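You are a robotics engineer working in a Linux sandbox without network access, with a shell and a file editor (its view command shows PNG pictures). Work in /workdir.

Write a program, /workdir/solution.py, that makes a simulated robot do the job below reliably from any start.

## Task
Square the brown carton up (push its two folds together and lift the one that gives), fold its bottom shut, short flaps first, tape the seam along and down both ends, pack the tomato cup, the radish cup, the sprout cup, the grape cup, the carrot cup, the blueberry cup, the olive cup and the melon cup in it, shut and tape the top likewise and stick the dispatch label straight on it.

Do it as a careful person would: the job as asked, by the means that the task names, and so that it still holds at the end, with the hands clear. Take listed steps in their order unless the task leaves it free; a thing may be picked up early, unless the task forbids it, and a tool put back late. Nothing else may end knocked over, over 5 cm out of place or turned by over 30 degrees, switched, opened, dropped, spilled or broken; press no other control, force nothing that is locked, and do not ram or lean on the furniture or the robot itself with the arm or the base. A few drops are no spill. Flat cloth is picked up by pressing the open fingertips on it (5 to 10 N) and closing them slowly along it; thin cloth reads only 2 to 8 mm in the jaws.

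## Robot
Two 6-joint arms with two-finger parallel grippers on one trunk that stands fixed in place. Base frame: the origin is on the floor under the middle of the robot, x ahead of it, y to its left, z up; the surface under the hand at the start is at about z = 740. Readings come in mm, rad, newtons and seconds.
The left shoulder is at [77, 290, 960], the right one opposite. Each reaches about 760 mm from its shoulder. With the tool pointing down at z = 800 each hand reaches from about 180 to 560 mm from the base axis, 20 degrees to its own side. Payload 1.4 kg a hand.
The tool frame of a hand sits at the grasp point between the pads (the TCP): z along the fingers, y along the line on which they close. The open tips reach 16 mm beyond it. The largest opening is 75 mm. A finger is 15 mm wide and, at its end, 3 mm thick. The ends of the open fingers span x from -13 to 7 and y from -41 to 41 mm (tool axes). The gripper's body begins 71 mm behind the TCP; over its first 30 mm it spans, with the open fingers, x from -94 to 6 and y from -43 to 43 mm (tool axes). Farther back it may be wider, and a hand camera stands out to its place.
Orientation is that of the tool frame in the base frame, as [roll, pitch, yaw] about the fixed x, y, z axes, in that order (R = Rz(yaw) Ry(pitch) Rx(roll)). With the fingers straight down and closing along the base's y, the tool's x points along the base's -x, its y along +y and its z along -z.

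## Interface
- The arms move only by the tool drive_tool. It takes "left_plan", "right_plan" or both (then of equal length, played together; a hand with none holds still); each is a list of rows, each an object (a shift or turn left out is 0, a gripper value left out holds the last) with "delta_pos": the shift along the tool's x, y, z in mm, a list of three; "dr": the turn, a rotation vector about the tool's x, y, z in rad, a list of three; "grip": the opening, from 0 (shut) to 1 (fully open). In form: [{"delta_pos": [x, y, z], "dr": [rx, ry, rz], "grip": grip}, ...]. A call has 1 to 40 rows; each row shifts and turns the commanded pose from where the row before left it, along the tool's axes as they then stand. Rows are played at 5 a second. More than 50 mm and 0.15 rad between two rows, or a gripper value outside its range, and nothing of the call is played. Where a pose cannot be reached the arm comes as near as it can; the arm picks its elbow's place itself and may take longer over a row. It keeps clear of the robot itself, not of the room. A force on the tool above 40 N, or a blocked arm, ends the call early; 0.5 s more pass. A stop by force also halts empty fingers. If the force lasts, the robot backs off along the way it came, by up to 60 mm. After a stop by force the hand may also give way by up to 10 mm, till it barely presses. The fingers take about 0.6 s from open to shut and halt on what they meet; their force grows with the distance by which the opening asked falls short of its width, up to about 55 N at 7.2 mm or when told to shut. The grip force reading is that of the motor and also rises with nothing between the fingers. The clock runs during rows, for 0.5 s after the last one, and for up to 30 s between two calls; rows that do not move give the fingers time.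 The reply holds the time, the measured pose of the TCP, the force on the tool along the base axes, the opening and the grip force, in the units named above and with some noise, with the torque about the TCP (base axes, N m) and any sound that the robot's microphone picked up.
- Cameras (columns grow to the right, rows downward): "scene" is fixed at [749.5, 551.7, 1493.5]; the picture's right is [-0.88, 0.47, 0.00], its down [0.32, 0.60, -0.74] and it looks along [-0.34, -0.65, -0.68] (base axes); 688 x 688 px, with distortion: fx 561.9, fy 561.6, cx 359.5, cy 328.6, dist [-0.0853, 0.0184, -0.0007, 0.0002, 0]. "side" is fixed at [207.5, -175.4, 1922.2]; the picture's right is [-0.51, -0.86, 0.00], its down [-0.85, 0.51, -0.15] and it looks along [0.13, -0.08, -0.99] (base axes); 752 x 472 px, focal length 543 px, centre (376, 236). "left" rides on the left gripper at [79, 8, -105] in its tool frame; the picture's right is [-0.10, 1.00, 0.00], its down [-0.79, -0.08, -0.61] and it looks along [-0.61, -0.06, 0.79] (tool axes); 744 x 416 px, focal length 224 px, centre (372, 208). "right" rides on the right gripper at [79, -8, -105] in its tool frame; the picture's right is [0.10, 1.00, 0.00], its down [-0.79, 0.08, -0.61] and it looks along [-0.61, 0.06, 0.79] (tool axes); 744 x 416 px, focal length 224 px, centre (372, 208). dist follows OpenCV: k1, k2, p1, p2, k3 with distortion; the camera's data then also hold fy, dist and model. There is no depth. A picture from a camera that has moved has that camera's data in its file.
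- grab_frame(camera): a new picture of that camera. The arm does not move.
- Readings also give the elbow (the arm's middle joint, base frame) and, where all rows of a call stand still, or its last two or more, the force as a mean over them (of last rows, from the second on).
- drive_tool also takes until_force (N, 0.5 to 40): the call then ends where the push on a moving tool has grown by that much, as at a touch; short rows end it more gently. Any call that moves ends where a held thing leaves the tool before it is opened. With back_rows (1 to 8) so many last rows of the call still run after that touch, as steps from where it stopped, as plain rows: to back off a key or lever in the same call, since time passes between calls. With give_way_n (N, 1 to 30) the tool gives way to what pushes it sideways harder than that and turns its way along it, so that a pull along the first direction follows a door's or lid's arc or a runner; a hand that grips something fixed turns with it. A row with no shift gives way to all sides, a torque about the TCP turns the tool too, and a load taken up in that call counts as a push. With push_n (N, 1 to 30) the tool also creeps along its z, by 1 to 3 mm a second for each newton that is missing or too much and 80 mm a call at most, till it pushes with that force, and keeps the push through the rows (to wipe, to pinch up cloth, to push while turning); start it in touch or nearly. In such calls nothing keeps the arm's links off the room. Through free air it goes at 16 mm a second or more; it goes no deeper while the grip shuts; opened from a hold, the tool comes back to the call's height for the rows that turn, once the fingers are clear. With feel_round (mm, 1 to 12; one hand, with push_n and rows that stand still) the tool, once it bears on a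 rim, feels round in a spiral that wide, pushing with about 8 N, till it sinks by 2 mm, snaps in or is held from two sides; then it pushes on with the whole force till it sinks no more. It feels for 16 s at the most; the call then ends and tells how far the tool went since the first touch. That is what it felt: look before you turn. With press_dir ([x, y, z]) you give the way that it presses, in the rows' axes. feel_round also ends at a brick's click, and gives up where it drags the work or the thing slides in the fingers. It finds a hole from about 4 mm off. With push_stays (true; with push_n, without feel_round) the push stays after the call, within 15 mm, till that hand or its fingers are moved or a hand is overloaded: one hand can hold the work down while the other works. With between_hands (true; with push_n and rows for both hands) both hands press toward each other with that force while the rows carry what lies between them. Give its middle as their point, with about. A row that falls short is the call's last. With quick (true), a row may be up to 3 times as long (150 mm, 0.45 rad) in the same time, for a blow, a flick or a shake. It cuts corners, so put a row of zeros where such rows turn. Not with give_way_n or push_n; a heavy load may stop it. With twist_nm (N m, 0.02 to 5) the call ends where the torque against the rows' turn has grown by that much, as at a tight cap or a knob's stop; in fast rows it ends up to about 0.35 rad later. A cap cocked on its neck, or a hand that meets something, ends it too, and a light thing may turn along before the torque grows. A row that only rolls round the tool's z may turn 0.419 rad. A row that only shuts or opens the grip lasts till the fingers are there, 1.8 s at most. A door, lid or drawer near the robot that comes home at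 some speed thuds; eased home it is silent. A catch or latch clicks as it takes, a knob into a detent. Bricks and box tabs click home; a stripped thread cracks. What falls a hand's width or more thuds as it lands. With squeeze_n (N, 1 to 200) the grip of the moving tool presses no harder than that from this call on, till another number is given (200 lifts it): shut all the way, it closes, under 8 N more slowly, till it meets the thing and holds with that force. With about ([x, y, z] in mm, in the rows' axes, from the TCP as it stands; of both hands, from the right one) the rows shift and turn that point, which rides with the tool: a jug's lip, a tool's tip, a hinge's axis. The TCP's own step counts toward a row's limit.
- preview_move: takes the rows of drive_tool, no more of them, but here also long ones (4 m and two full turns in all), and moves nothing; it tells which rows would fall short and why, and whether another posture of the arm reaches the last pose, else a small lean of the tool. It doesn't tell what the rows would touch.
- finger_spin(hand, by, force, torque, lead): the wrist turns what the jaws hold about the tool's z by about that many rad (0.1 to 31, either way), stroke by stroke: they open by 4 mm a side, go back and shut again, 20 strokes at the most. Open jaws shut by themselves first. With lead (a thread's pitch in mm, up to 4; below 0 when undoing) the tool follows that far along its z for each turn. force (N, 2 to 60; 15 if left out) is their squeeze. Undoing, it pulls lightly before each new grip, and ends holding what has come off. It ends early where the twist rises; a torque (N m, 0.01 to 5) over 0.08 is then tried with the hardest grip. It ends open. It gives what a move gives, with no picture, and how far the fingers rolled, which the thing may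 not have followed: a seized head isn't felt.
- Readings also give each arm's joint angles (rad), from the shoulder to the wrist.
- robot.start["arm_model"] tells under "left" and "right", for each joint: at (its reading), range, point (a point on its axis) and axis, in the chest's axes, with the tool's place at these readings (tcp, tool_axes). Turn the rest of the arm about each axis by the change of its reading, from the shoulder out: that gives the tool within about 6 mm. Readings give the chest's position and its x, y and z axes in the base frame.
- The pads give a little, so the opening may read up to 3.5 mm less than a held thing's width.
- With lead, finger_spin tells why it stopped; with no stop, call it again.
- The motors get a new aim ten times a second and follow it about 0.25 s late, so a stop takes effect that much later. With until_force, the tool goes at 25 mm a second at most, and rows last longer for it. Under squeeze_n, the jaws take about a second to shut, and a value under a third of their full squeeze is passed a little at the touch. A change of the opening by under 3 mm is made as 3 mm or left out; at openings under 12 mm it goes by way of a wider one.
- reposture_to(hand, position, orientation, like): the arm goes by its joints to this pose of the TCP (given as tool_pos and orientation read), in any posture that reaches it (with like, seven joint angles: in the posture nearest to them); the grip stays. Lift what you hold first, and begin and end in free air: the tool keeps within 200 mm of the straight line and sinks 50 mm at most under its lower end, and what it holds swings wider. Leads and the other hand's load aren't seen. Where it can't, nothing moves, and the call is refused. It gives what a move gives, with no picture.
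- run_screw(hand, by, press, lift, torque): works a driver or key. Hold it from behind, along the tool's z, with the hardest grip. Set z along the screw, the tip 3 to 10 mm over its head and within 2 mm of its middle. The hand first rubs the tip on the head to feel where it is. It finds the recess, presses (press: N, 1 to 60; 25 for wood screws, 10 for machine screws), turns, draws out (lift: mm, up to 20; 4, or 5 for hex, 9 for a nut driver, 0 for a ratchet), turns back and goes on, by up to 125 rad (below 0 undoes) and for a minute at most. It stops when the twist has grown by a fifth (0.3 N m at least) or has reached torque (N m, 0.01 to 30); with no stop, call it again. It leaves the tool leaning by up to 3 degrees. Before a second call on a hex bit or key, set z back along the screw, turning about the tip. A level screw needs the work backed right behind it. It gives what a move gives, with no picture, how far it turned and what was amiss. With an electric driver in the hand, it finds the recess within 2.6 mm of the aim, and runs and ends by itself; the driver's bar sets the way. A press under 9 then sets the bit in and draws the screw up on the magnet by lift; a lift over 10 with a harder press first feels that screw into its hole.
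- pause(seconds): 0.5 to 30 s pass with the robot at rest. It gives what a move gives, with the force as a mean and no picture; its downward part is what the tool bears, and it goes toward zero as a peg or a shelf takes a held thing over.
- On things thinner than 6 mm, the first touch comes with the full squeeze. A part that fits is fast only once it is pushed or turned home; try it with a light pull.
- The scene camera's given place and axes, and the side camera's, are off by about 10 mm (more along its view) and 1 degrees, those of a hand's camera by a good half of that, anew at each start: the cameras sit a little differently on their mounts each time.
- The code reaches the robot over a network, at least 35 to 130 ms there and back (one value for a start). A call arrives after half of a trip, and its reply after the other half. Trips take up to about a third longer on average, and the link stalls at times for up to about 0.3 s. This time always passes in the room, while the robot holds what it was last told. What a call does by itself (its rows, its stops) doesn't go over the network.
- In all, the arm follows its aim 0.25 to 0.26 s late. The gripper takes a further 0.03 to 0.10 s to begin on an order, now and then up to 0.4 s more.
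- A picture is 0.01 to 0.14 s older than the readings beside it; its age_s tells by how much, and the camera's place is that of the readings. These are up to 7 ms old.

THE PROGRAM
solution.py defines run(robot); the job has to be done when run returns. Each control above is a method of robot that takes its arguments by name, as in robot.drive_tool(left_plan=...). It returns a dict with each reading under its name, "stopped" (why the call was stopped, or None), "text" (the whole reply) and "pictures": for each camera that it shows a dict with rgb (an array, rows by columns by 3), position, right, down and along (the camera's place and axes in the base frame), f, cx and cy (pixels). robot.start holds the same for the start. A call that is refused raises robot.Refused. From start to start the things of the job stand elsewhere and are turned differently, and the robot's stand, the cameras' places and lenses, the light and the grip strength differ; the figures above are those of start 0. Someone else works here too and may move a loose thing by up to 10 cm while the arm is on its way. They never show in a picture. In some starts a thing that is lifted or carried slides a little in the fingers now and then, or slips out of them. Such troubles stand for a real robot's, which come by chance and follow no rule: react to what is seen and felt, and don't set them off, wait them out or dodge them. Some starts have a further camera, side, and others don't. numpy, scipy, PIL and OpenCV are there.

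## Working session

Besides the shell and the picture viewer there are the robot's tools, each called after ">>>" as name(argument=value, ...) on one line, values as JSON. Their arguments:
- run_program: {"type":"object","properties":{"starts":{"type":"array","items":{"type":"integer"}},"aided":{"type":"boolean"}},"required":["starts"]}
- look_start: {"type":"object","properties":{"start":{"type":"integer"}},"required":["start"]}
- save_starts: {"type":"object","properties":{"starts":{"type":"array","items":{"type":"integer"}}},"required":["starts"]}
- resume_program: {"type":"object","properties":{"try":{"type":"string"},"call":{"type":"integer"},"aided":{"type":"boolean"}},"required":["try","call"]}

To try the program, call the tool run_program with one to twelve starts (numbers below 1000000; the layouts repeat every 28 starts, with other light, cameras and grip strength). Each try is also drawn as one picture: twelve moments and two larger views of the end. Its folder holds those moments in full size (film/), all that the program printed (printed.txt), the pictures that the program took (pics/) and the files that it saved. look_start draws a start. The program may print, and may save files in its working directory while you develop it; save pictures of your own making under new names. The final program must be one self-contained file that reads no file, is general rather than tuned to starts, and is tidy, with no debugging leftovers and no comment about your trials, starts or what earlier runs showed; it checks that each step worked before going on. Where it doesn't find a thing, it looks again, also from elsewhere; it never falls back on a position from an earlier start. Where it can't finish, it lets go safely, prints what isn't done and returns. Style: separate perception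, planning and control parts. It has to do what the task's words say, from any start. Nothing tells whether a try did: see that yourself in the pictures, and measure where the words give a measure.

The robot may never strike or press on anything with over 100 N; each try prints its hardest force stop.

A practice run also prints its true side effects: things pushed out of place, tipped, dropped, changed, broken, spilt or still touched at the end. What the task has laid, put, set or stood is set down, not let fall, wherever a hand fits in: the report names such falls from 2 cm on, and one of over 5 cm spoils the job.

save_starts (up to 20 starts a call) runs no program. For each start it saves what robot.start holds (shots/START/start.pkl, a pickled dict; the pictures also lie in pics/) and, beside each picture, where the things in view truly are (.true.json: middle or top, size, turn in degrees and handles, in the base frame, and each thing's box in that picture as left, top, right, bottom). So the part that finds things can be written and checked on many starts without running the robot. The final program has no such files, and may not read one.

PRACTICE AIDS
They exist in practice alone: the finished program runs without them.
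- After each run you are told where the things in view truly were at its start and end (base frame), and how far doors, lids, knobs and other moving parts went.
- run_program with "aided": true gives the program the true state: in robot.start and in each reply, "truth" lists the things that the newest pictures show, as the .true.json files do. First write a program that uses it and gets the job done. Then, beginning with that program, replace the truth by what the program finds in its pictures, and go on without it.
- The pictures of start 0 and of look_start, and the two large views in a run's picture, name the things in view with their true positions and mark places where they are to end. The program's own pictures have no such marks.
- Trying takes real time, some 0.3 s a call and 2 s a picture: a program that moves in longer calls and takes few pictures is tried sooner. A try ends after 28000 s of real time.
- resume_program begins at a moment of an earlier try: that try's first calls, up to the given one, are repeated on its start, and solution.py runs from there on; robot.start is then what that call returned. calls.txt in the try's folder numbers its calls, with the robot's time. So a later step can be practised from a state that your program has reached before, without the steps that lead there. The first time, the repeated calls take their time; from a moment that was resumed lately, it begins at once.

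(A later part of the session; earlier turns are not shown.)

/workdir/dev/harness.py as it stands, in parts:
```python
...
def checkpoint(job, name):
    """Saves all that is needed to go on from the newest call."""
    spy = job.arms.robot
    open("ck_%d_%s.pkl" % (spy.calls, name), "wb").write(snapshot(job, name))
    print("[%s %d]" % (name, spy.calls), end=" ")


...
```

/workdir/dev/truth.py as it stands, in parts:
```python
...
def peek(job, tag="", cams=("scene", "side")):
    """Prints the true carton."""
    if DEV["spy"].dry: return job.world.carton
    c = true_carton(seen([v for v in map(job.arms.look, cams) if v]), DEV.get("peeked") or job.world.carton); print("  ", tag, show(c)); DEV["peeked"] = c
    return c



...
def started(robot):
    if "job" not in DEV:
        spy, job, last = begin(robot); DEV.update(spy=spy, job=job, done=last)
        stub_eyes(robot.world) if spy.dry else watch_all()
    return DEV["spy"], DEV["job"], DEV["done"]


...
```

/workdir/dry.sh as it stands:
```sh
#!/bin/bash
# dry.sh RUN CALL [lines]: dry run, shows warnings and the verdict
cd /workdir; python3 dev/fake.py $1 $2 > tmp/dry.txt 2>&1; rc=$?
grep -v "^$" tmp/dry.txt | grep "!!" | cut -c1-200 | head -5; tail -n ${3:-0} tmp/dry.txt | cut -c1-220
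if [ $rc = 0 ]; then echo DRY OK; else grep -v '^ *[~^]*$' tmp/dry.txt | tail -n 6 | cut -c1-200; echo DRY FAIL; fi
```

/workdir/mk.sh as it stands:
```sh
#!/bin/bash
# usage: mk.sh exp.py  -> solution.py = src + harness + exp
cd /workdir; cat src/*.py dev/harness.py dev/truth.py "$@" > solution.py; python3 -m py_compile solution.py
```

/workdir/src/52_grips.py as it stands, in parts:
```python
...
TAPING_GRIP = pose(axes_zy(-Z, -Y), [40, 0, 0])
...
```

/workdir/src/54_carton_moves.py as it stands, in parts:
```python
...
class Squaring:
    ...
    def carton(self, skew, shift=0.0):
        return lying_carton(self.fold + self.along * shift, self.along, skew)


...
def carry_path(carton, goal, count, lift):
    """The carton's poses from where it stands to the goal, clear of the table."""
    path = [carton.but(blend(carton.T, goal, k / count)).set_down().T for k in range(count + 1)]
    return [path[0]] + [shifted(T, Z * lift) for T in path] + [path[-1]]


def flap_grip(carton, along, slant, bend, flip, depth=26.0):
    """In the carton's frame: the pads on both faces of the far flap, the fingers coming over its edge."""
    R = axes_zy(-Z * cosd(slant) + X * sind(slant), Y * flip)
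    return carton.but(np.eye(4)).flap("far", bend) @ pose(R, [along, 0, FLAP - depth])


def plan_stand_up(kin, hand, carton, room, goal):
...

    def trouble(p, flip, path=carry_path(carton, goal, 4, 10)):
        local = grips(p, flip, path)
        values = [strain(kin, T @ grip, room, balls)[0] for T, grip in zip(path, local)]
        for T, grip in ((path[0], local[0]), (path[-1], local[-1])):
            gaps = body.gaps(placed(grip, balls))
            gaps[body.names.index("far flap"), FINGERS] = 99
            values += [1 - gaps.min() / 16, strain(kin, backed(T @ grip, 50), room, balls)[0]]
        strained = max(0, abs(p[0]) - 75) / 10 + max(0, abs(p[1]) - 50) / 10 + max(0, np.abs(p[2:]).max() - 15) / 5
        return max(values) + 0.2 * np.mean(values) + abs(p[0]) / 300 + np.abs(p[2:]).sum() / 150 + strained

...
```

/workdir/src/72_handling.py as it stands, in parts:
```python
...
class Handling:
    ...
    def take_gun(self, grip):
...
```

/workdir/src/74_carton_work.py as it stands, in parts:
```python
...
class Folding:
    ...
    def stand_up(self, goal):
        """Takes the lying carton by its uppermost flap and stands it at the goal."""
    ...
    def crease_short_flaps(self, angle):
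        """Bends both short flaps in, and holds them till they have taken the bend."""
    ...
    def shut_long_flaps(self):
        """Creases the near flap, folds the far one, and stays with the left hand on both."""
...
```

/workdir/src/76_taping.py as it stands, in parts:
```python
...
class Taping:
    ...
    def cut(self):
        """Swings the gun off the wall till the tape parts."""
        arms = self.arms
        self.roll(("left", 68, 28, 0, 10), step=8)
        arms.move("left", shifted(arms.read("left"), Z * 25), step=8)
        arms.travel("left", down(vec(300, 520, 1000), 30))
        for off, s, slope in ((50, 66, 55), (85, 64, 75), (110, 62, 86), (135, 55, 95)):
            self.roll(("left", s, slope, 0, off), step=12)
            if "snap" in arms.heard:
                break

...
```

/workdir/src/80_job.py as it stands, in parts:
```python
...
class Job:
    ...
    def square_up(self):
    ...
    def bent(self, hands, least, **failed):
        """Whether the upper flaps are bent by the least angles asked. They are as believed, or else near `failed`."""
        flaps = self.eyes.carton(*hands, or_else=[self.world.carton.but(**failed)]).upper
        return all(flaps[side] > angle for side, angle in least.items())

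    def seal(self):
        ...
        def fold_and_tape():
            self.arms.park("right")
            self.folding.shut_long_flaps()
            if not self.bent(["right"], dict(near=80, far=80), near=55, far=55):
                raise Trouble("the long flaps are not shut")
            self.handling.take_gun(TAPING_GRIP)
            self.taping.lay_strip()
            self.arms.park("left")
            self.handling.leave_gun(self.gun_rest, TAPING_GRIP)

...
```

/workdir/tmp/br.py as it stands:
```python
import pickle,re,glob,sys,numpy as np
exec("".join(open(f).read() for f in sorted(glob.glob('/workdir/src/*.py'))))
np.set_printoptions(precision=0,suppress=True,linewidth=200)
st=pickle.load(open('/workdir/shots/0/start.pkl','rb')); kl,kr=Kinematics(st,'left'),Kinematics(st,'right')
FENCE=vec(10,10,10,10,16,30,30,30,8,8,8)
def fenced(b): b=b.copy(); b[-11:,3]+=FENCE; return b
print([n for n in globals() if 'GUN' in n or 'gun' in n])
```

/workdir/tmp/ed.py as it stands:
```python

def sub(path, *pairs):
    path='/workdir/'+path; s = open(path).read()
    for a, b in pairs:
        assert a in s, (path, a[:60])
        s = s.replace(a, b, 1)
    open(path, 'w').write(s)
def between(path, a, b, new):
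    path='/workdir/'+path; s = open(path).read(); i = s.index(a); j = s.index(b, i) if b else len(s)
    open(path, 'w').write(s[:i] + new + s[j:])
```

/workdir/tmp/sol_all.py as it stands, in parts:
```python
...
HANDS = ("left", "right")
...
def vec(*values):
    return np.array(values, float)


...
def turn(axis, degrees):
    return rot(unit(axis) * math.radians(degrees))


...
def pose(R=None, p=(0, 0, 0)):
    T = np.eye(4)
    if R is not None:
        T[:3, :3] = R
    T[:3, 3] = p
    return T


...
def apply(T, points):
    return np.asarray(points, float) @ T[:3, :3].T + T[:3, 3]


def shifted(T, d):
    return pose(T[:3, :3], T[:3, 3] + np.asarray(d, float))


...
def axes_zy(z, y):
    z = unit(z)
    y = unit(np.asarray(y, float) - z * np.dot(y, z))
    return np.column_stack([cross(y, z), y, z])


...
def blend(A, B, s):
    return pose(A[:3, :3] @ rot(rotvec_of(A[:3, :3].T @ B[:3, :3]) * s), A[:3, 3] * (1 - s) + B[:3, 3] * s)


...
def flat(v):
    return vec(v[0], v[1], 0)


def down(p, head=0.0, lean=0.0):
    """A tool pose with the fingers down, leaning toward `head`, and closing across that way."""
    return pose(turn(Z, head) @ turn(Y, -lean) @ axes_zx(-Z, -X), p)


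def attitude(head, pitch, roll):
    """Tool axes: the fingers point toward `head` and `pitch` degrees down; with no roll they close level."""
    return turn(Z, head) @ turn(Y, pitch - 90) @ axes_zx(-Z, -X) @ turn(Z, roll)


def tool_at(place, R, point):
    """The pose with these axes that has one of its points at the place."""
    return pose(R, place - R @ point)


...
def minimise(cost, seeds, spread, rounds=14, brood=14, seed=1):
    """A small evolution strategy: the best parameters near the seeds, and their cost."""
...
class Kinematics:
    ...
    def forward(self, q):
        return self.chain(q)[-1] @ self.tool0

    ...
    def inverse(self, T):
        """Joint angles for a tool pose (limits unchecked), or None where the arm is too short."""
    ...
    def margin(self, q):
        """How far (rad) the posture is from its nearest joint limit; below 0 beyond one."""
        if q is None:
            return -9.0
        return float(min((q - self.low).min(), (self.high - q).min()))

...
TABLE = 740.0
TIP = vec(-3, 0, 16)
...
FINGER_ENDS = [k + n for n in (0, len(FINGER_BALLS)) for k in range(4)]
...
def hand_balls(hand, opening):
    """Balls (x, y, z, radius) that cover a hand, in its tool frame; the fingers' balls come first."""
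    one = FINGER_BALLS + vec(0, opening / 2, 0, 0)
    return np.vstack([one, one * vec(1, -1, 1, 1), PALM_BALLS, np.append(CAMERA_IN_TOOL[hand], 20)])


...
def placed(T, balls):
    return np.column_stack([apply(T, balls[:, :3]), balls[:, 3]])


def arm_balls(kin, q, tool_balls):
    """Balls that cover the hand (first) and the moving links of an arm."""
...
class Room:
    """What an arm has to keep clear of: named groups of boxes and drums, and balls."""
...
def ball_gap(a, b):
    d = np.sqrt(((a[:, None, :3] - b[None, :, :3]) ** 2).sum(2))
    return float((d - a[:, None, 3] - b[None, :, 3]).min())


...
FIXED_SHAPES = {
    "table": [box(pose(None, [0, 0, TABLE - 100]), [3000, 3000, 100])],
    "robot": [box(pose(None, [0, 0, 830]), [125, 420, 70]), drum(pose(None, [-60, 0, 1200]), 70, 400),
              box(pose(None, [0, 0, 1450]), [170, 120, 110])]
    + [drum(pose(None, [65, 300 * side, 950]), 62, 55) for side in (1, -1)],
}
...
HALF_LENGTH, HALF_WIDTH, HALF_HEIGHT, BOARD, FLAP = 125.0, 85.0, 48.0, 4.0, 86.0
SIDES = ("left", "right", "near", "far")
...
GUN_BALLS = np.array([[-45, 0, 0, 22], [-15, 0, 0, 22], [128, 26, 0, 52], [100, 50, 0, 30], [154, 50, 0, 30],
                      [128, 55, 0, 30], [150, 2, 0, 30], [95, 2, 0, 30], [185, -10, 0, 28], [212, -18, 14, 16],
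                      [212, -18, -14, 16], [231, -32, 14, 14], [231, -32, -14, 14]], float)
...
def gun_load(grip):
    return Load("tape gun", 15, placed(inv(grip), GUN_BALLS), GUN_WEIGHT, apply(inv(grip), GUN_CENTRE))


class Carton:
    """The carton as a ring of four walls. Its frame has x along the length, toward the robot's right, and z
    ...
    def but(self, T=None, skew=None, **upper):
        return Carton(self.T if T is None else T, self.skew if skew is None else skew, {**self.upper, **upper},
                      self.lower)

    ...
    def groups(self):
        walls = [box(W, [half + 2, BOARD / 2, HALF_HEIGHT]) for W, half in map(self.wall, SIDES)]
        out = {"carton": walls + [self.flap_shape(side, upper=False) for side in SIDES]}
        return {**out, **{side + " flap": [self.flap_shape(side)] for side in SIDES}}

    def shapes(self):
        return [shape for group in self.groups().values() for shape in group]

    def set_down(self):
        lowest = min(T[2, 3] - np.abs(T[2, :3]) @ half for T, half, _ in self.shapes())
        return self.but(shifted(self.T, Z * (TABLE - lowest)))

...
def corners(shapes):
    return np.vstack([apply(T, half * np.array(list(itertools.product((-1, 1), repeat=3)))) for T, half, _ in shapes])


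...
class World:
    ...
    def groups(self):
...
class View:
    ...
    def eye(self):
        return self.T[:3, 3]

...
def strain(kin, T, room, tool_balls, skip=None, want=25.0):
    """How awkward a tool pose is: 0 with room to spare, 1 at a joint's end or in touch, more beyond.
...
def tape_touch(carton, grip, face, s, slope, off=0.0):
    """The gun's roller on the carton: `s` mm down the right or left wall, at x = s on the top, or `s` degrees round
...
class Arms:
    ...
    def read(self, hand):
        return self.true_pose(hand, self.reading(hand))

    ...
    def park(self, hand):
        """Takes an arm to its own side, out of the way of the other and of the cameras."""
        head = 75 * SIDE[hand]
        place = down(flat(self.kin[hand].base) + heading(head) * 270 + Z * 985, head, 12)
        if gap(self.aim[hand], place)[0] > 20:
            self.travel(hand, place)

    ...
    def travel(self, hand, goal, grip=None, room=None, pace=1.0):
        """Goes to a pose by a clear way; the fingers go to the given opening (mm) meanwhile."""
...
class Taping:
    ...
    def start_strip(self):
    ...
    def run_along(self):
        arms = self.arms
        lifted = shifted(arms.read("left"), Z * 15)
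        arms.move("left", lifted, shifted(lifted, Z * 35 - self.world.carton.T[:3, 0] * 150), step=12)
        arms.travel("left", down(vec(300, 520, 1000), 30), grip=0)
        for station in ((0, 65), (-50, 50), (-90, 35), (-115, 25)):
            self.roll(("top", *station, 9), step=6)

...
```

```bash
cd /workdir; cat >> tmp/br.py <<'EOF'
rtool=np.vstack([hand_balls('right',22),gun_load(TAPING_GRIP).balls]); balls=hand_balls('left',0)
END=[("top",-115,25),("left",0,25),("left",68,25),("left",68,28,10)]
ALL=[("right",70,115),("right",3,115),("top",115,115),("top",60,85),("top",0,65),("top",-50,50),("top",-90,35)]+END+[("left",66,55,50),("left",64,75,85),("left",62,86,110)]
def case(x,y,yaw,low,least=65):
    c=Carton(pose(turn(Z,yaw),[x,y,TABLE+HALF_HEIGHT+(2 if low else FLAP)]),90,dict.fromkeys(SIDES,90.),dict.fromkeys(SIDES,90. if low else 0.))
    room=Room({**FIXED_SHAPES,**c.groups()})
    qs=[kr.inverse(tape_touch(c,TAPING_GRIP,*k).T) for k in ALL]; marg=[kr.margin(q) for q in qs]
    if min(marg[7:11])<-0.2: return "unreach %s"%np.round(marg,2).tolist()
    others=np.vstack([fenced(arm_balls(kr,q,rtool)) for q in qs[7:11]])
    def brace(p): return tool_at(apply(c.T,[p[3],p[4],HALF_HEIGHT+BOARD]),attitude(*p[:3]),TIP)
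    def cost(p):
        value,arm=strain(kl,brace(p),room,balls,FINGER_ENDS,12)
        crowded=0 if arm is None else 1-ball_gap(fenced(arm),others)/100
        return max(0,value-0.5)*2+crowded+max(0,abs(p[3])-110,abs(p[4])-75,42-abs(p[4]))/10+max(0,least-p[1])/20
    seeds=[(h,pi,r,xx,yy) for h in (-135,-90,-45,0) for pi in (least,85) for r in (-90,-45,0,45,90) for xx in (-90,0,90) for yy in (60,-60)]
    p,v=minimise(cost,seeds,(15,8,20,20,10),rounds=30); arm=strain(kl,brace(p),room,balls)[1]; a=fenced(arm)
    d=np.sqrt(((a[:,None,:3]-others[None,:,:3])**2).sum(2))-a[:,None,3]-others[None,:,3]; i,j=np.unravel_index(d.argmin(),d.shape); n=len(others)//4
    early=[round(ball_gap(a,fenced(arm_balls(kr,q,rtool)))) if q is not None else None for q in qs[3:7]+qs[11:]]
    return "gap %3.0f L%d R%d@%d p%s marg %.2f %.2f %.2f early/late %s"%(d.min(),i-45,j%n-n,j//n,p,min(marg[:4]),min(marg[4:11]),min(marg[11:]),early)
if __name__=="__main__":
  for low in (0,1):
    for x,y,yaw in ((400,-80,-90),(400,-80,-80),(400,-80,-100),(430,-80,-90),(370,-80,-90),(400,-120,-90),(400,-40,-90),(430,-120,-95)):
        print(low,x,y,yaw,case(x,y,yaw,low))
EOF
python3 tmp/br.py | tail -16
```

```text
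0 400 -80 -90 gap   9 L-35 R-16@0 p[-58.  68. -86. -27. -69.] marg 0.17 0.26 0.29 early/late [60, -52, -79, -36, 10, -35, -45]
0 400 -80 -80 gap  -3 L-14 R-25@0 p[ -51.   67.   36. -108.  -67.] marg 0.34 0.35 0.39 early/late [72, -57, -62, -36, -4, -34, -40]
0 400 -80 -100 unreach [0.06, 0.32, 0.39, 0.53, 0.33, 0.25, 0.2, -9.0, -9.0, -9.0, -9.0, 0.16, 0.2, 0.21]
0 430 -80 -90 gap  12 L-19 R-20@0 p[-48.  66. -11. -70. -53.] marg 0.26 0.07 0.34 early/late [57, -52, -82, -29, 12, -29, -39]
0 370 -80 -90 gap   8 L-1 R-11@0 p[-51.  65.  -9. -71. -50.] marg 0.10 0.21 0.23 early/late [58, -48, -67, -33, 10, -32, -39]
0 400 -120 -90 gap   4 L-6 R-6@1 p[-49.  66. -11. -85. -59.] marg 0.21 0.28 0.31 early/late [67, -44, -63, -41, 1, -39, -43]
0 400 -40 -90 unreach [0.15, 0.38, 0.45, 0.71, 0.45, 0.34, 0.29, -9.0, -9.0, -9.0, -9.0, 0.25, 0.29, 0.3]
0 430 -120 -95 gap   4 L-7 R-6@0 p[-59.  65. -11. -87. -62.] marg 0.21 0.29 0.31 early/late [79, -41, -72, -30, 6, -29, -36]
1 400 -80 -90 gap  10 L-6 R-6@0 p[-100.   72.  -67.  -60.  -64.] marg -0.13 0.26 0.29 early/late [66, -44, -59, -27, 7, -2, 3]
1 400 -80 -80 gap  10 L-19 R-20@0 p[-46.  66. -23. -59. -50.] marg -0.01 0.35 0.39 early/late [49, -52, -56, -22, 11, 6, -1]
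1 400 -80 -100 unreach [-0.27, -0.0, 0.07, 0.46, 0.33, 0.25, 0.2, 0.14, -9.0, -9.0, -9.0, 0.19, 0.2, 0.21]
1 430 -80 -90 gap  12 L-17 R-20@0 p[-93.  68. -59. -45. -46.] marg -0.07 0.16 0.34 early/late [61, -43, -70, -29, 9, -7, -10]
1 370 -80 -90 gap   9 L-17 R-20@0 p[-90.  66. -54. -45. -55.] marg -0.20 0.21 0.23 early/late [64, -45, -59, -28, 8, -1, 5]
1 400 -120 -90 gap   0 L-6 R-6@0 p[-83.  68. -53. -57. -42.] marg -0.10 0.28 0.31 early/late [76, -39, -60, -37, 1, 0, -10]
1 400 -40 -90 unreach [-0.15, 0.1, 0.15, 0.5, 0.45, 0.34, 0.29, 0.24, -9.0, -9.0, -9.0, 0.26, 0.29, 0.3]
1 430 -120 -95 gap  -0 L-23 R-22@0 p[-39.  65. -32. -73.  55.] marg -0.10 0.29 0.31 early/late [109, -20, -52, -37, -4, -33, -36]
```

```bash
cd /workdir; cat > tmp/e.py <<'EOF'
exec(open('/workdir/tmp/ed.py').read())
sub('tmp/br.py', ("others=np.vstack([fenced(arm_balls(kr,q,rtool)) for q in qs[7:11]])","others=np.vstack([fenced(arm_balls(kr,q,hand_balls('right',22))) for q in qs[7:11]]); gun=np.vstack([placed(kr.forward(q),gun_load(TAPING_GRIP).balls) for q in qs[7:11]])"),
("1-ball_gap(fenced(arm),others)/100","1-ball_gap(fenced(arm),others)/100+max(0,1-ball_gap(arm,gun)/12)"),
("fenced(arm_balls(kr,q,rtool))","fenced(arm_balls(kr,q,hand_balls('right',22)))"),
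("    qs=[kr.inverse(tape_touch(c,TAPING_GRIP,*k).T) for k in ALL]","    ALL[0]=('right',57,107) if low else ('right',62,115); qs=[kr.inverse(tape_touch(c,TAPING_GRIP,*k).T) for k in ALL]"),
("((400,-80,-90),(400,-80,-80),(400,-80,-100),(430,-80,-90),(370,-80,-90),(400,-120,-90),(400,-40,-90),(430,-120,-95))","((400,-80,-90),(400,-80,-80),(430,-80,-86),(370,-80,-86),(400,-120,-90),(400,-100,-86),(400,-60,-86),(430,-120,-86))"))
EOF
python3 tmp/e.py; python3 tmp/br.py | tail -16
```

```text
0 400 -80 -90 gap  13 L-6 R-6@0 p[-55.  65. -15. -63. -51.] marg 0.19 0.26 0.29 early/late [57, -53, -75, -32, 14, -31, -41]
0 400 -80 -80 gap  -1 L-1 R-11@1 p[ -28.   65.   18. -108.  -73.] marg 0.36 0.35 0.39 early/late [62, -58, -70, -36, -2, -32, -39]
0 430 -80 -86 gap  15 L-6 R-11@0 p[-51.  65. -16. -71. -66.] marg 0.35 0.35 0.38 early/late [61, -48, -70, -37, 6, -35, -41]
0 370 -80 -86 gap  -0 L-9 R-6@0 p[ -32.   67.   13. -103.  -61.] marg 0.18 0.25 0.27 early/late [57, -54, -63, -35, 0, -31, -34]
0 400 -120 -90 gap   3 L-12 R-12@0 p[-65.  65. -17. -74. -69.] marg 0.24 0.28 0.31 early/late [67, -43, -63, -42, 0, -40, -44]
0 400 -100 -86 gap   1 L-7 R-6@1 p[-50.  65. -85. -23. -72.] marg 0.28 0.31 0.34 early/late [54, -47, -69, -47, -3, -45, -51]
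0 400 -60 -86 gap  12 L-1 R-11@0 p[-46.  65. -75. -25. -67.] marg 0.24 0.28 0.32 early/late [53, -48, -77, -37, 9, -35, -43]
0 430 -120 -86 gap   2 L-6 R-11@0 p[-54.  65. -17. -77. -71.] marg 0.39 0.37 0.41 early/late [65, -49, -59, -47, -6, -43, -46]
1 400 -80 -90 gap  11 L-6 R-6@0 p[-86.  67. -49. -44. -42.] marg 0.02 0.26 0.29 early/late [67, -40, -44, -12, 9, 1, 1]
1 400 -80 -80 gap   9 L-1 R-11@0 p[-52.  65. -33. -49. -54.] marg 0.19 0.35 0.39 early/late [48, -52, -37, 4, 11, 6, -2]
1 430 -80 -86 gap  10 L-6 R-6@0 p[-81.  65. -59. -35. -56.] marg 0.19 0.35 0.38 early/late [65, -48, -50, 2, 10, 2, -10]
1 370 -80 -86 gap   9 L-6 R-6@0 p[-78.  67. -48. -52. -66.] marg -0.02 0.25 0.27 early/late [59, -51, -32, -1, 10, 10, 3]
1 400 -120 -90 gap  -4 L-1 R-11@0 p[-91.  66. -49. -44. -43.] marg 0.05 0.28 0.31 early/late [65, -39, -46, -14, -4, -7, -10]
1 400 -100 -86 gap   4 L-6 R-6@0 p[-71.  67. -36. -52. -43.] marg 0.10 0.31 0.34 early/late [61, -47, -37, -12, 5, 5, -5]
1 400 -60 -86 gap  18 L-6 R-6@0 p[-74.  67. -45. -49. -56.] marg 0.08 0.29 0.32 early/late [63, -50, -38, -2, 16, 10, 2]
1 430 -120 -86 gap  -3 L-6 R-6@0 p[-71.  67. -55. -37. -43.] marg 0.20 0.37 0.41 early/late [60, -46, -50, -13, -1, -10, -19]
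```

```bash
cd /workdir; cat > tmp/br2.py <<'EOF'
import sys; sys.path.insert(0,'/workdir/tmp'); import br,numpy as np
from multiprocessing import Pool
def f(a):
    phi,u,low,x,y,yaw=a
    br.TAPING_GRIP=br.pose(br.turn(br.Y,phi)@br.axes_zy(-br.Z,-br.Y),[u,0,0])
    return "phi %d u %d low %d %d %d %d %s"%(*a,br.case(x,y,yaw,low).split(" early")[0])
A=[(phi,40,low,x,y,yaw) for phi in (20,-20) for low in (0,1) for x,y,yaw in ((400,-80,-90),(440,-80,-90),(440,-40,-90),(440,-40,-100),(440,-80,-100),(440,-120,-90))]
print("\n".join(Pool(2).map(f,A)))
EOF
python3 tmp/br2.py | tail -24 | cut -c1-130
```

```text
phi 20 u 40 low 0 400 -80 -90 gap  18 L-6 R-6@1 p[-30.  74. -72. -31. -60.] marg -0.27 0.22 -0.07
phi 20 u 40 low 0 440 -80 -90 gap  17 L-6 R-11@0 p[-30.  66. -57. -33. -60.] marg -0.24 0.29 0.06
phi 20 u 40 low 0 440 -40 -90 gap  27 L-21 R-12@0 p[-41.  72. -92. -12. -71.] marg -0.26 0.28 0.16
phi 20 u 40 low 0 440 -40 -100 unreach [-0.38, 0.13, 0.21, 0.1, 0.2, 0.41, 0.57, -0.07, -9.0, -9.0, -9.0, -9.0, 0.02, 0.12]
phi 20 u 40 low 0 440 -80 -100 gap  18 L-7 R-6@0 p[-45.  71. -91. -21. -54.] marg -0.31 0.20 0.09
phi 20 u 40 low 0 440 -120 -90 gap  11 L-12 R-9@0 p[-51.  65.  11. -81. -63.] marg -0.24 0.31 -0.02
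phi 20 u 40 low 1 400 -80 -90 gap  23 L-6 R-5@0 p[-92.  66. -66. -33. -44.] marg -1.06 -0.17 -0.27
phi 20 u 40 low 1 440 -80 -90 gap  24 L-6 R-6@0 p[-90.  68. -65. -38. -45.] marg -0.80 -0.08 -0.13
phi 20 u 40 low 1 440 -40 -90 gap  36 L-12 R-5@2 p[-73.  73. -98. -16. -42.] marg -0.80 -0.05 -0.01
phi 20 u 40 low 1 440 -40 -100 unreach [-1.04, -0.67, -0.5, -0.32, -0.1, 0.16, 0.5, 0.09, -9.0, -9.0, -9.0, -9.0, -9.0, 0.01]
phi 20 u 40 low 1 440 -80 -100 unreach [-1.06, -0.63, -0.44, -0.28, -0.13, 0.09, 0.37, 0.59, 0.28, 0.04, -9.0, 0.33, 0.05, -0.07]
phi 20 u 40 low 1 440 -120 -90 gap   2 L-5 R-5@1 p[-77.  69. -67. -34. -42.] marg -0.78 -0.10 -0.23
phi -20 u 40 low 0 400 -80 -90 unreach [0.53, 0.75, 0.8, 0.9, 0.48, 0.3, -9.0, -9.0, -9.0, -9.0, -9.0, -9.0, -9.0, 0.43]
phi -20 u 40 low 0 440 -80 -90 unreach [0.63, 0.84, 0.89, 0.97, 0.55, 0.33, -9.0, -9.0, -9.0, -9.0, -9.0, -9.0, -9.0, 0.29]
phi -20 u 40 low 0 440 -40 -90 unreach [0.6, 0.81, 0.87, 0.87, 0.5, -9.0, -9.0, -9.0, -9.0, -9.0, -9.0, -9.0, -9.0, -9.0]
phi -20 u 40 low 0 440 -40 -100 unreach [0.47, 0.7, 0.78, 0.65, 0.38, -9.0, -9.0, -9.0, -9.0, -9.0, -9.0, -9.0, -9.0, -9.0]
phi -20 u 40 low 0 440 -80 -100 unreach [0.48, 0.71, 0.78, 0.74, 0.41, -9.0, -9.0, -9.0, -9.0, -9.0, -9.0, -9.0, -9.0, -9.0]
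phi -20 u 40 low 0 440 -120 -90 unreach [0.68, 0.89, 0.92, 1.09, 0.6, 0.38, -9.0, -9.0, -9.0, -9.0, -9.0, -9.0, 0.39, 0.56]
phi -20 u 40 low 1 400 -80 -90 unreach [0.31, 0.45, 0.48, 0.78, 0.48, 0.3, -9.0, -9.0, -9.0, -9.0, -9.0, -9.0, 0.41, 0.48]
phi -20 u 40 low 1 440 -80 -90 unreach [0.43, 0.55, 0.58, 0.87, 0.55, 0.35, -9.0, -9.0, -9.0, -9.0, -9.0, -9.0, 0.35, 0.53]
phi -20 u 40 low 1 440 -40 -90 unreach [0.42, 0.52, 0.57, 0.87, 0.5, 0.32, -9.0, -9.0, -9.0, -9.0, -9.0, -9.0, -9.0, 0.25]
phi -20 u 40 low 1 440 -40 -100 unreach [0.29, 0.38, 0.45, 0.65, 0.38, -9.0, -9.0, -9.0, -9.0, -9.0, -9.0, -9.0, -9.0, -9.0]
phi -20 u 40 low 1 440 -80 -100 unreach [0.29, 0.39, 0.45, 0.74, 0.41, -9.0, -9.0, -9.0, -9.0, -9.0, -9.0, -9.0, -9.0, -9.0]
phi -20 u 40 low 1 440 -120 -90 unreach [0.47, 0.61, 0.62, 0.8, 0.6, 0.38, 0.22, -9.0, -9.0, -9.0, -9.0, -9.0, 0.48, 0.56]
```

```bash
cd /workdir; cat > tmp/br2.py <<'EOF'
import sys; sys.path.insert(0,'/workdir/tmp'); import br,numpy as np
from multiprocessing import Pool
def f(a):
    slope,least,low,x,y,yaw=a
    br.ALL[7:11]=[("top",-120,slope),("left",0,slope),("left",60,slope),("left",60,slope+3,10)]
    return "slope %d least %d low %d %d %d %d %s"%(*a,br.case(x,y,yaw,low,least).split(" early")[0])
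A=[(s,l,low,x,y,yaw) for s,l in ((25,35),(10,65),(10,45),(-5,65),(38,65)) for low in (0,1) for x,y,yaw in ((420,-75,-88),(450,-70,-84))]
print("\n".join(Pool(2).map(f,A)))
EOF
python3 tmp/br2.py | tail -20 | cut -c1-140; python3 -c "
import sys; sys.path.insert(0,'/workdir/tmp'); import br,numpy as np; np.set_printoptions(precision=2); print(br.kr.low,br.kr.high,br.kr.length, br.GUN_BALLS.round())" | tail -22
```

```text
slope 25 least 35 low 0 420 -75 -88 gap  18 L-6 R-11@0 p[-66.  61. -28. -57. -65.] marg 0.28 0.26 0.34
slope 25 least 35 low 0 450 -70 -84 gap  10 L-6 R-7@0 p[-95.  53.  55. -16. -60.] marg 0.44 0.36 0.43
slope 25 least 35 low 1 420 -75 -88 gap  16 L-12 R-12@0 p[-81.  68. -47. -54. -47.] marg 0.12 0.31 0.34
slope 25 least 35 low 1 450 -70 -84 gap  18 L-1 R-11@0 p[-69.  66. -38. -52. -45.] marg 0.21 0.40 0.43
slope 10 least 65 low 0 420 -75 -88 unreach [0.28, 0.46, 0.51, 0.74, 0.58, 0.44, 0.36, 0.31, -9.0, -9.0, -9.0, 0.34, 0.37, 0.39]
slope 10 least 65 low 0 450 -70 -84 unreach [0.44, 0.6, 0.63, 0.82, 0.73, 0.56, 0.46, 0.4, -9.0, -0.05, -9.0, 0.43, 0.47, 0.49]
slope 10 least 65 low 1 420 -75 -88 unreach [0.12, 0.22, 0.24, 0.47, 0.58, 0.44, 0.36, 0.31, -9.0, -9.0, -9.0, 0.34, 0.37, 0.39]
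slope 10 least 65 low 1 450 -70 -84 unreach [0.21, 0.39, 0.4, 0.56, 0.72, 0.56, 0.46, 0.4, -9.0, -9.0, -9.0, 0.43, 0.47, 0.49]
slope 10 least 45 low 0 420 -75 -88 unreach [0.28, 0.46, 0.51, 0.74, 0.58, 0.44, 0.36, 0.31, -9.0, -9.0, -9.0, 0.34, 0.37, 0.39]
slope 10 least 45 low 0 450 -70 -84 unreach [0.44, 0.6, 0.63, 0.82, 0.73, 0.56, 0.46, 0.4, -9.0, -0.05, -9.0, 0.43, 0.47, 0.49]
slope 10 least 45 low 1 420 -75 -88 unreach [0.12, 0.22, 0.24, 0.47, 0.58, 0.44, 0.36, 0.31, -9.0, -9.0, -9.0, 0.34, 0.37, 0.39]
slope 10 least 45 low 1 450 -70 -84 unreach [0.21, 0.39, 0.4, 0.56, 0.72, 0.56, 0.46, 0.4, -9.0, -9.0, -9.0, 0.43, 0.47, 0.49]
slope -5 least 65 low 0 420 -75 -88 unreach [0.28, 0.46, 0.51, 0.74, 0.58, 0.44, 0.36, 0.16, -9.0, -9.0, -9.0, 0.34, 0.37, 0.39]
slope -5 least 65 low 0 450 -70 -84 unreach [0.44, 0.6, 0.63, 0.82, 0.73, 0.56, 0.46, 0.29, -9.0, -9.0, -9.0, 0.43, 0.47, 0.49]
slope -5 least 65 low 1 420 -75 -88 unreach [0.12, 0.22, 0.24, 0.47, 0.58, 0.44, 0.36, -9.0, -9.0, -9.0, -9.0, 0.34, 0.37, 0.39]
slope -5 least 65 low 1 450 -70 -84 unreach [0.21, 0.39, 0.4, 0.56, 0.72, 0.56, 0.46, 0.09, -9.0, -9.0, -9.0, 0.43, 0.47, 0.49]
slope 38 least 65 low 0 420 -75 -88 gap -13 L-6 R-10@0 p[-17.  69.  10. -76. -74.] marg 0.28 0.33 0.34
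slope 38 least 65 low 0 450 -70 -84 gap -16 L-6 R-10@0 p[-17.  66.  43. -97. -74.] marg 0.44 0.42 0.43
slope 38 least 65 low 1 420 -75 -88 gap  -6 L-6 R-6@0 p[-77.  66. -49. -21. -52.] marg 0.12 0.33 0.34
slope 38 least 65 low 1 450 -70 -84 gap   0 L-6 R-6@1 p[-76.  66. -21. -43. -52.] marg 0.21 0.42 0.43
['GUN_HEIGHT', 'GUN_WEIGHT', 'GUN_CENTRE', 'GUN_BALLS', 'gun_load', 'gun_shapes', 'find_gun', 'plan_gun_rest']
[-2.58 -1.54  0.39 -1.54  0.03 -2.06] [3.02 2.06 3.05 1.54 3.11 2.06] [263.9903216509156, 252.1966288082098, 74.08774377838081] [[-45.   0.   0.  22.]
 [-15.   0.   0.  22.]
 [128.  26.   0.  52.]
 [100.  50.   0.  30.]
 [154.  50.   0.  30.]
 [128.  55.   0.  30.]
 [150.   2.   0.  30.]
 [ 95.   2.   0.  30.]
 [185. -10.   0.  28.]
 [212. -18.  14.  16.]
 [212. -18. -14.  16.]
 [231. -32.  14.  14.]
 [231. -32. -14.  14.]]
```

```bash
cd /workdir; sed -n 33,112p src/35_things.py; grep -n "def tape_cover" -A22 src/46_finding.py; grep -n "carry_path" src/*.py | cut -c1-80
```

```text
class Carton:
    """The carton as a ring of four walls. Its frame has x along the length, toward the robot's right, and z
    through the opening that is being worked on. Flap angles run from 0 (straight on) to 90 (shut)."""

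    def __init__(self, T, skew=90.0, upper=None, lower=None):
        self.T, self.skew = T, skew
        self.upper = dict(upper or dict.fromkeys(SIDES, 0.0))
        self.lower = dict(lower or dict.fromkeys(SIDES, 0.0))

    def but(self, T=None, skew=None, **upper):
        return Carton(self.T if T is None else T, self.skew if skew is None else skew, {**self.upper, **upper},
                      self.lower)

    def wall(self, side):
        """A wall's frame (x along it, y outward, z as the carton's) at its middle, and its half length."""
        slant = vec(cosd(self.skew), sind(self.skew), 0)
        across = vec(slant[1], -slant[0], 0)
        out, middle, half = {"left": (-across, -X * HALF_LENGTH, HALF_WIDTH), "right": (across, X * HALF_LENGTH, HALF_WIDTH),
                             "near": (-Y, -slant * HALF_WIDTH, HALF_LENGTH), "far": (Y, slant * HALF_WIDTH, HALF_LENGTH)}[side]
        return self.T @ pose(axes_zy(Z, out), middle + out * BOARD / 2), half

    def flap(self, side, angle=None, upper=True):
        """A flap's frame on the middle of its crease: x along the crease, y out of its face, z toward its edge."""
        W, half = self.wall(side)
        if angle is None:
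            angle = (self.upper if upper else self.lower)[side]
        height = HALF_HEIGHT - (BOARD if half == HALF_WIDTH else 0)
        return W @ pose(None if upper else turn(Y, 180)) @ pose(turn(X, angle), Z * height)

    def flap_shape(self, side, angle=None, upper=True):
        return box(self.flap(side, angle, upper) @ pose(None, Z * FLAP / 2), [self.wall(side)[1] - 2, BOARD / 2, FLAP / 2])

    def groups(self):
        walls = [box(W, [half + 2, BOARD / 2, HALF_HEIGHT]) for W, half in map(self.wall, SIDES)]
        out = {"carton": walls + [self.flap_shape(side, upper=False) for side in SIDES]}
        return {**out, **{side + " flap": [self.flap_shape(side)] for side in SIDES}}

    def shapes(self):
        return [shape for group in self.groups().values() for shape in group]

    def set_down(self):
        lowest = min(T[2, 3] - np.abs(T[2, :3]) @ half for T, half, _ in self.shapes())
        return self.but(shifted(self.T, Z * (TABLE - lowest)))

    def turned_over(self):
        """The same carton in a frame whose z goes through the other opening."""
        swap = {"left": "left", "right": "right", "near": "far", "far": "near"}
        return Carton(self.T @ pose(turn(X, 180)), 180 - self.skew, {s: self.lower[swap[s]] for s in SIDES},
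                      {s: self.upper[swap[s]] for s in SIDES})


def lying_carton(corner, along, skew):
    """The carton on its long wall, given the left end of that wall on the table and the way along it."""
    middle = corner + along * (HALF_LENGTH + HALF_WIDTH * cosd(skew)) + Z * (BOARD + HALF_WIDTH * sind(skew))
    return Carton(pose(axes_zx(cross(along, Z), along), middle), skew)


def corners(shapes):
    return np.vstack([apply(T, half * np.array(list(itertools.product((-1, 1), repeat=3)))) for T, half, _ in shapes])


def cup_shape(foot):
    return drum(pose(None, foot + Z * CUP_HEIGHT / 2), CUP_RADIUS + 1, CUP_HEIGHT / 2)


def lying_cup_shape(C):
    """C is the cup's frame: at its foot, with z toward the lid."""
    return drum(C @ pose(None, Z * CUP_HEIGHT / 2), CUP_RADIUS + 1, CUP_HEIGHT / 2)


def cup_balls(foot):
    return np.array([[*(foot + Z * height), CUP_RADIUS + 1] for height in (26, 38)])


def gun_shapes(G):
    return [box(G, [60, 12, 20]), drum(G @ pose(None, [128, 26, 2]), 55, 30), drum(G @ pose(None, ROLLER), 15, 28),
            box(G @ pose(turn(Z, -55), [197, 0, 0]), [55, 16, 28]), box(G @ pose(None, [150, -10, -27]), [85, 35, 2])]


def red_parts(G):
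117:def tape_cover(views, carton):
118-    """The shares of the seam, and of the top 30 mm of the left and the right wall, that are seen to be under tape."""
119-    top, end = HALF_HEIGHT + BOARD / 2, HALF_LENGTH + BOARD
120-    stretches = [(Z, [[x, 0, top] for x in range(-115, 116, 10)])] \
121-        + [(X * side, [[end * side, 0, top - down] for down in range(10, 31, 5)]) for side in (-1, 1)]
122-    covers = []
123-    for normal, line in stretches:
124-        points = apply(carton.T, np.array(line)[:, None] + Y * vec(-8, 0, 8)[:, None]).reshape(-1, 3)
125-        facing = [view for view in views if unit(view.eye - points.mean(0)) @ carton.T[:3, :3] @ normal > 0.25]
126-        looks = median_look(facing, brown_tape, points) if facing else np.full(1, np.nan)
127-        covers.append(np.mean(looks[~np.isnan(looks)] > 0.4) if np.isnan(looks).mean() < 0.6 else np.nan)
128-    return np.array(covers)
129-
130-
131-def find_stuck_label(views, spot):
132-    """The label on the carton's top."""
133-    paper = Plan(views, white_paper, spot[2, 3], *around(spot))
134-    top = box(spot, [170, 170, 0])
135-    L, score = paper.best(lambda yaw: paper.over(top, 0) * (paper.means(oblong(*LABEL_HALF), yaw, 72) - paper.means(
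136-        oblong(*LABEL_HALF, hollow=12), yaw, 100)), bearing(spot[:3, 0]) + np.arange(-45, 46, 3))
137-    x, share, _ = fit_shapes([Outline(view, white_paper) for view in views], lambda x: [box(nudged(L, x), [*LABEL_HALF, 0.5])],
138-                          vec(8, 8, 4), (9, 5, 4))
139-    return nudged(L, x) if score > 0.35 and share > 0.5 else None
src/54_carton_moves.py:74:def carry_path(carton, goal, count, lift):
src/54_carton_moves.py:94:    def trouble(p, flip, path=carry_path(carton, goal,
src/54_carton_moves.py:107:    path = carry_path(carton, goal, 6, 10)
```

```bash
cd /workdir; cat > tmp/e.py <<'EOF'
exec(open('/workdir/tmp/ed.py').read())
between('src/54_carton_moves.py','def carry_path(','def flap_grip(','''def carry_path(carton, goal, count):
    """The lying carton's poses as it is stood up at the goal. Its far lower edge gets there early, while it still
    trails the hand: pushed ahead, it would jam on the table."""
    foot = vec(0, -HALF_WIDTH, corners(carton.but(np.eye(4)).shapes())[:, 2].min())
    first, last, path = apply(carton.T, foot), apply(goal, foot), [carton.T]
    for s in np.linspace(0, 1, count + 1):
        progress, lift = (np.interp(6 * s, range(7), keys) for keys in ((0, 0.2, 0.45, 0.7, 0.92, 1, 1), (10, 15, 20, 25, 22, 12, 6)))
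        T = carton.but(blend(carton.T, goal, s)).set_down().T
        path.append(shifted(T, flat(first + (last - first) * progress - apply(T, foot)) + Z * lift))
    return path + [carton.but(goal).set_down().T]


''')
sub('src/54_carton_moves.py',('carry_path(carton, goal, 4, 10)','carry_path(carton, goal, 4)'),('carry_path(carton, goal, 6, 10)','carry_path(carton, goal, 6)'))
EOF
cat tmp/ed.py; python3 tmp/e.py
cat > dev/x11.py <<'EOF'


def run(robot):
    spy, job, last = started(robot); arms = job.arms
    if spy.dry: job.square_up()
    job.stand_up(); peek(job, "stood")
    job.folding.crease_short_flaps(148); job.bent(HANDS, dict(left=82, right=82), left=45, right=45); peek(job, "creased")
    arms.park("right"); job.folding.shut_long_flaps(); job.bent(["right"], dict(near=80, far=80), near=55, far=55); peek(job, "shut")
    job.handling.take_gun(TAPING_GRIP); job.taping.start_strip(); job.taping.run_along(); peek(job, "top")
    checkpoint(job, "top")
EOF
./mk.sh dev/x11.py; ./dry.sh 102_start29 76; tail -1 runs/105_start29/calls.txt
```

```text
def sub(path, *pairs):
    path='/workdir/'+path; s = open(path).read()
    for a, b in pairs:
        assert a in s, (path, a[:60])
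        s = s.replace(a, b, 1)
    open(path, 'w').write(s)
def between(path, a, b, new):
    path='/workdir/'+path; s = open(path).read(); i = s.index(a); j = s.index(b, i) if b else len(s)
    open(path, 'w').write(s[:i] + new + s[j:])
    arms.travel("left", down(vec(300, 520, 1000), 30), grip=0)
  File "/workdir/solution.py", line 3170, in travel_logged
    try: return _travel(self, hand, goal, grip, room, pace)
  File "/workdir/solution.py", line 1967, in travel
    raise Trouble("a pose is out of the %s arm's reach" % hand)
sol.Trouble: a pose is out of the left arm's reach
DRY FAIL
219 389.1 s grab_frame
```

```bash
cd /workdir; cat > tmp/e.py <<'EOF'
exec(open('/workdir/tmp/ed.py').read())
sub('src/76_taping.py',('arms.travel("left", down(vec(300, 520, 1000), 30), grip=0)','arms.park("left")'),('arms.travel("left", down(vec(300, 520, 1000), 30))','arms.park("left")'))
EOF
python3 tmp/e.py; ./mk.sh dev/x11.py; ./dry.sh 102_start29 76
```

```text
DRY OK
```

>>> resume_program(try="105_start29", call=219, aided=true)

```text
start 29: the program ran to its end; ended at 606 s after 96 calls; force stops 0; side effects: cup gun is still touched; picture: runs/107_start29/film.png
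truly, at the start (base frame, mm): brown carton middle [335.0, -35.0, 742.0], turned -90.0 degrees; tomato cup middle [284.0, 150.0, 770.0], turned 17.0 degrees; brown carton inside top [293.0, -35.0, 828.0], turned -90.0 degrees; radish cup middle [228.0, -645.0, 770.0], turned -120.0 degrees; sprout cup middle [343.0, 353.0, 770.0], turned -63.0 degrees; grape cup middle [508.0, 279.0, 770.0], turned 29.0 degrees; carrot cup middle [512.0, -65.0, 770.0], turned -14.0 degrees; blueberry cup middle [619.0, 201.0, 770.0], turned -165.0 degrees; olive cup middle [591.0, 297.0, 770.0], turned 170.0 degrees; melon cup middle [578.0, 90.0, 770.0], turned -9.0 degrees; dispatch label middle [410.0, -575.0, 815.0], turned -90.0 degrees; brown carton left wall middle [335.0, 5.0, 749.0], turned to 2.0 degrees (shut 90.0, open 0.0); brown carton left bottom flap middle [248.0, 5.0, 749.0], turned to 0.0 degrees (shut 90.0, open 0.0); brown carton back wall middle [335.0, -205.0, 752.0], turned to 178.0 degrees (shut 90.0, open 0.0); brown carton back bottom flap middle [244.0, -205.0, 752.0], turned to 0.0 degrees (shut 90.0, open 0.0); brown carton left top flap middle [422.0, 5.0, 749.0], turned to 0.0 degrees (shut 90.0, open 0.0)
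truly, at the end (base frame, mm): brown carton middle [310.0, -97.0, 874.0], turned -80.0 degrees; tomato cup middle [249.0, 225.0, 770.0], turned 29.0 degrees; brown carton inside top [395.0, -82.0, 916.0], turned -80.0 degrees; radish cup middle [228.0, -645.0, 770.0], turned -120.0 degrees; sprout cup middle [343.0, 353.0, 770.0], turned -63.0 degrees; grape cup middle [508.0, 279.0, 770.0], turned 29.0 degrees; carrot cup middle [376.0, 225.0, 770.0], turned -3.0 degrees; blueberry cup middle [619.0, 201.0, 770.0], turned -165.0 degrees; olive cup middle [591.0, 297.0, 770.0], turned 170.0 degrees; melon cup middle [476.0, 399.0, 770.0], turned 26.0 degrees; dispatch label middle [410.0, -575.0, 815.0], turned -90.0 degrees; red tape gun middle [365.0, 134.0, 1042.0], turned -81.0 degrees; brown carton left wall middle [373.0, 46.0, 874.0], turned to 92.1 degrees (shut 90.0, open 0.0); brown carton left bottom flap middle [382.0, 4.0, 914.0], turned to 95.9 degrees (shut 90.0, open 0.0); brown carton back bottom flap middle [437.0, -68.0, 922.0], turned to 90.4 degrees (shut 90.0, open 0.0); brown carton left top flap middle [373.0, 46.0, 786.0], turned to 1.0 degrees (shut 90.0, open 0.0)
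truly, parts that move: brown carton left wall turns from 90 (shut) to 0 (open) degrees: 2 at the start, 2 to 106.3 on the way, 92.1 at the end; brown carton left bottom flap turns from 90 (shut) to 0 (open) degrees: 0 at the start, 0 to 157.9 on the way, 95.9 at the end; brown carton back wall turns from 90 (shut) to 0 (open) degrees: 178 at the start, 45 to 178 on the way, 87.9 at the end; brown carton back bottom flap turns from 90 (shut) to 0 (open) degrees: 0 at the start, -10.1 to 90.4 on the way, 90.4 at the end; brown carton left top flap turns from 90 (shut) to 0 (open) degrees: 0 at the start, 0 to 1.4 on the way, 1 at the end; brown carton right bottom flap turns from 90 (shut) to 0 (open) degrees: -0 at the start, -0 to 155.5 on the way, 94.6 at the end; brown carton right wall turns from 90 (shut) to 0 (open) degrees: 44.7 at the start, 44.7 to 135 on the way, 92.1 at the end; brown carton front bottom flap turns from 90 (shut) to 0 (open) degrees: 0 at the start, -1.8 to 90.6 on the way, 90.4 at the end
resumed at 215 off 1.3
   stood at [392. -76. 874.] yaw -84 pitch -0 roll 0 skew 86 up [0, 0, 0, 0] low [0, 0, 0, 0]
   creased at [394. -77. 874.] yaw -81 pitch 0 roll 0 skew 92 up [96, 95, -1, -1] low [0, 0, 0, 0]
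   shut at [399. -78. 874.] yaw -80 pitch -0 roll -0 skew 92 up [96, 95, 90, 90] low [0, 0, 0, 0]
   top at [395. -79. 874.] yaw -80 pitch 0 roll 0 skew 92 up [96, 95, 90, 90] low [1, 0, 0, 0]
[top 311]
```

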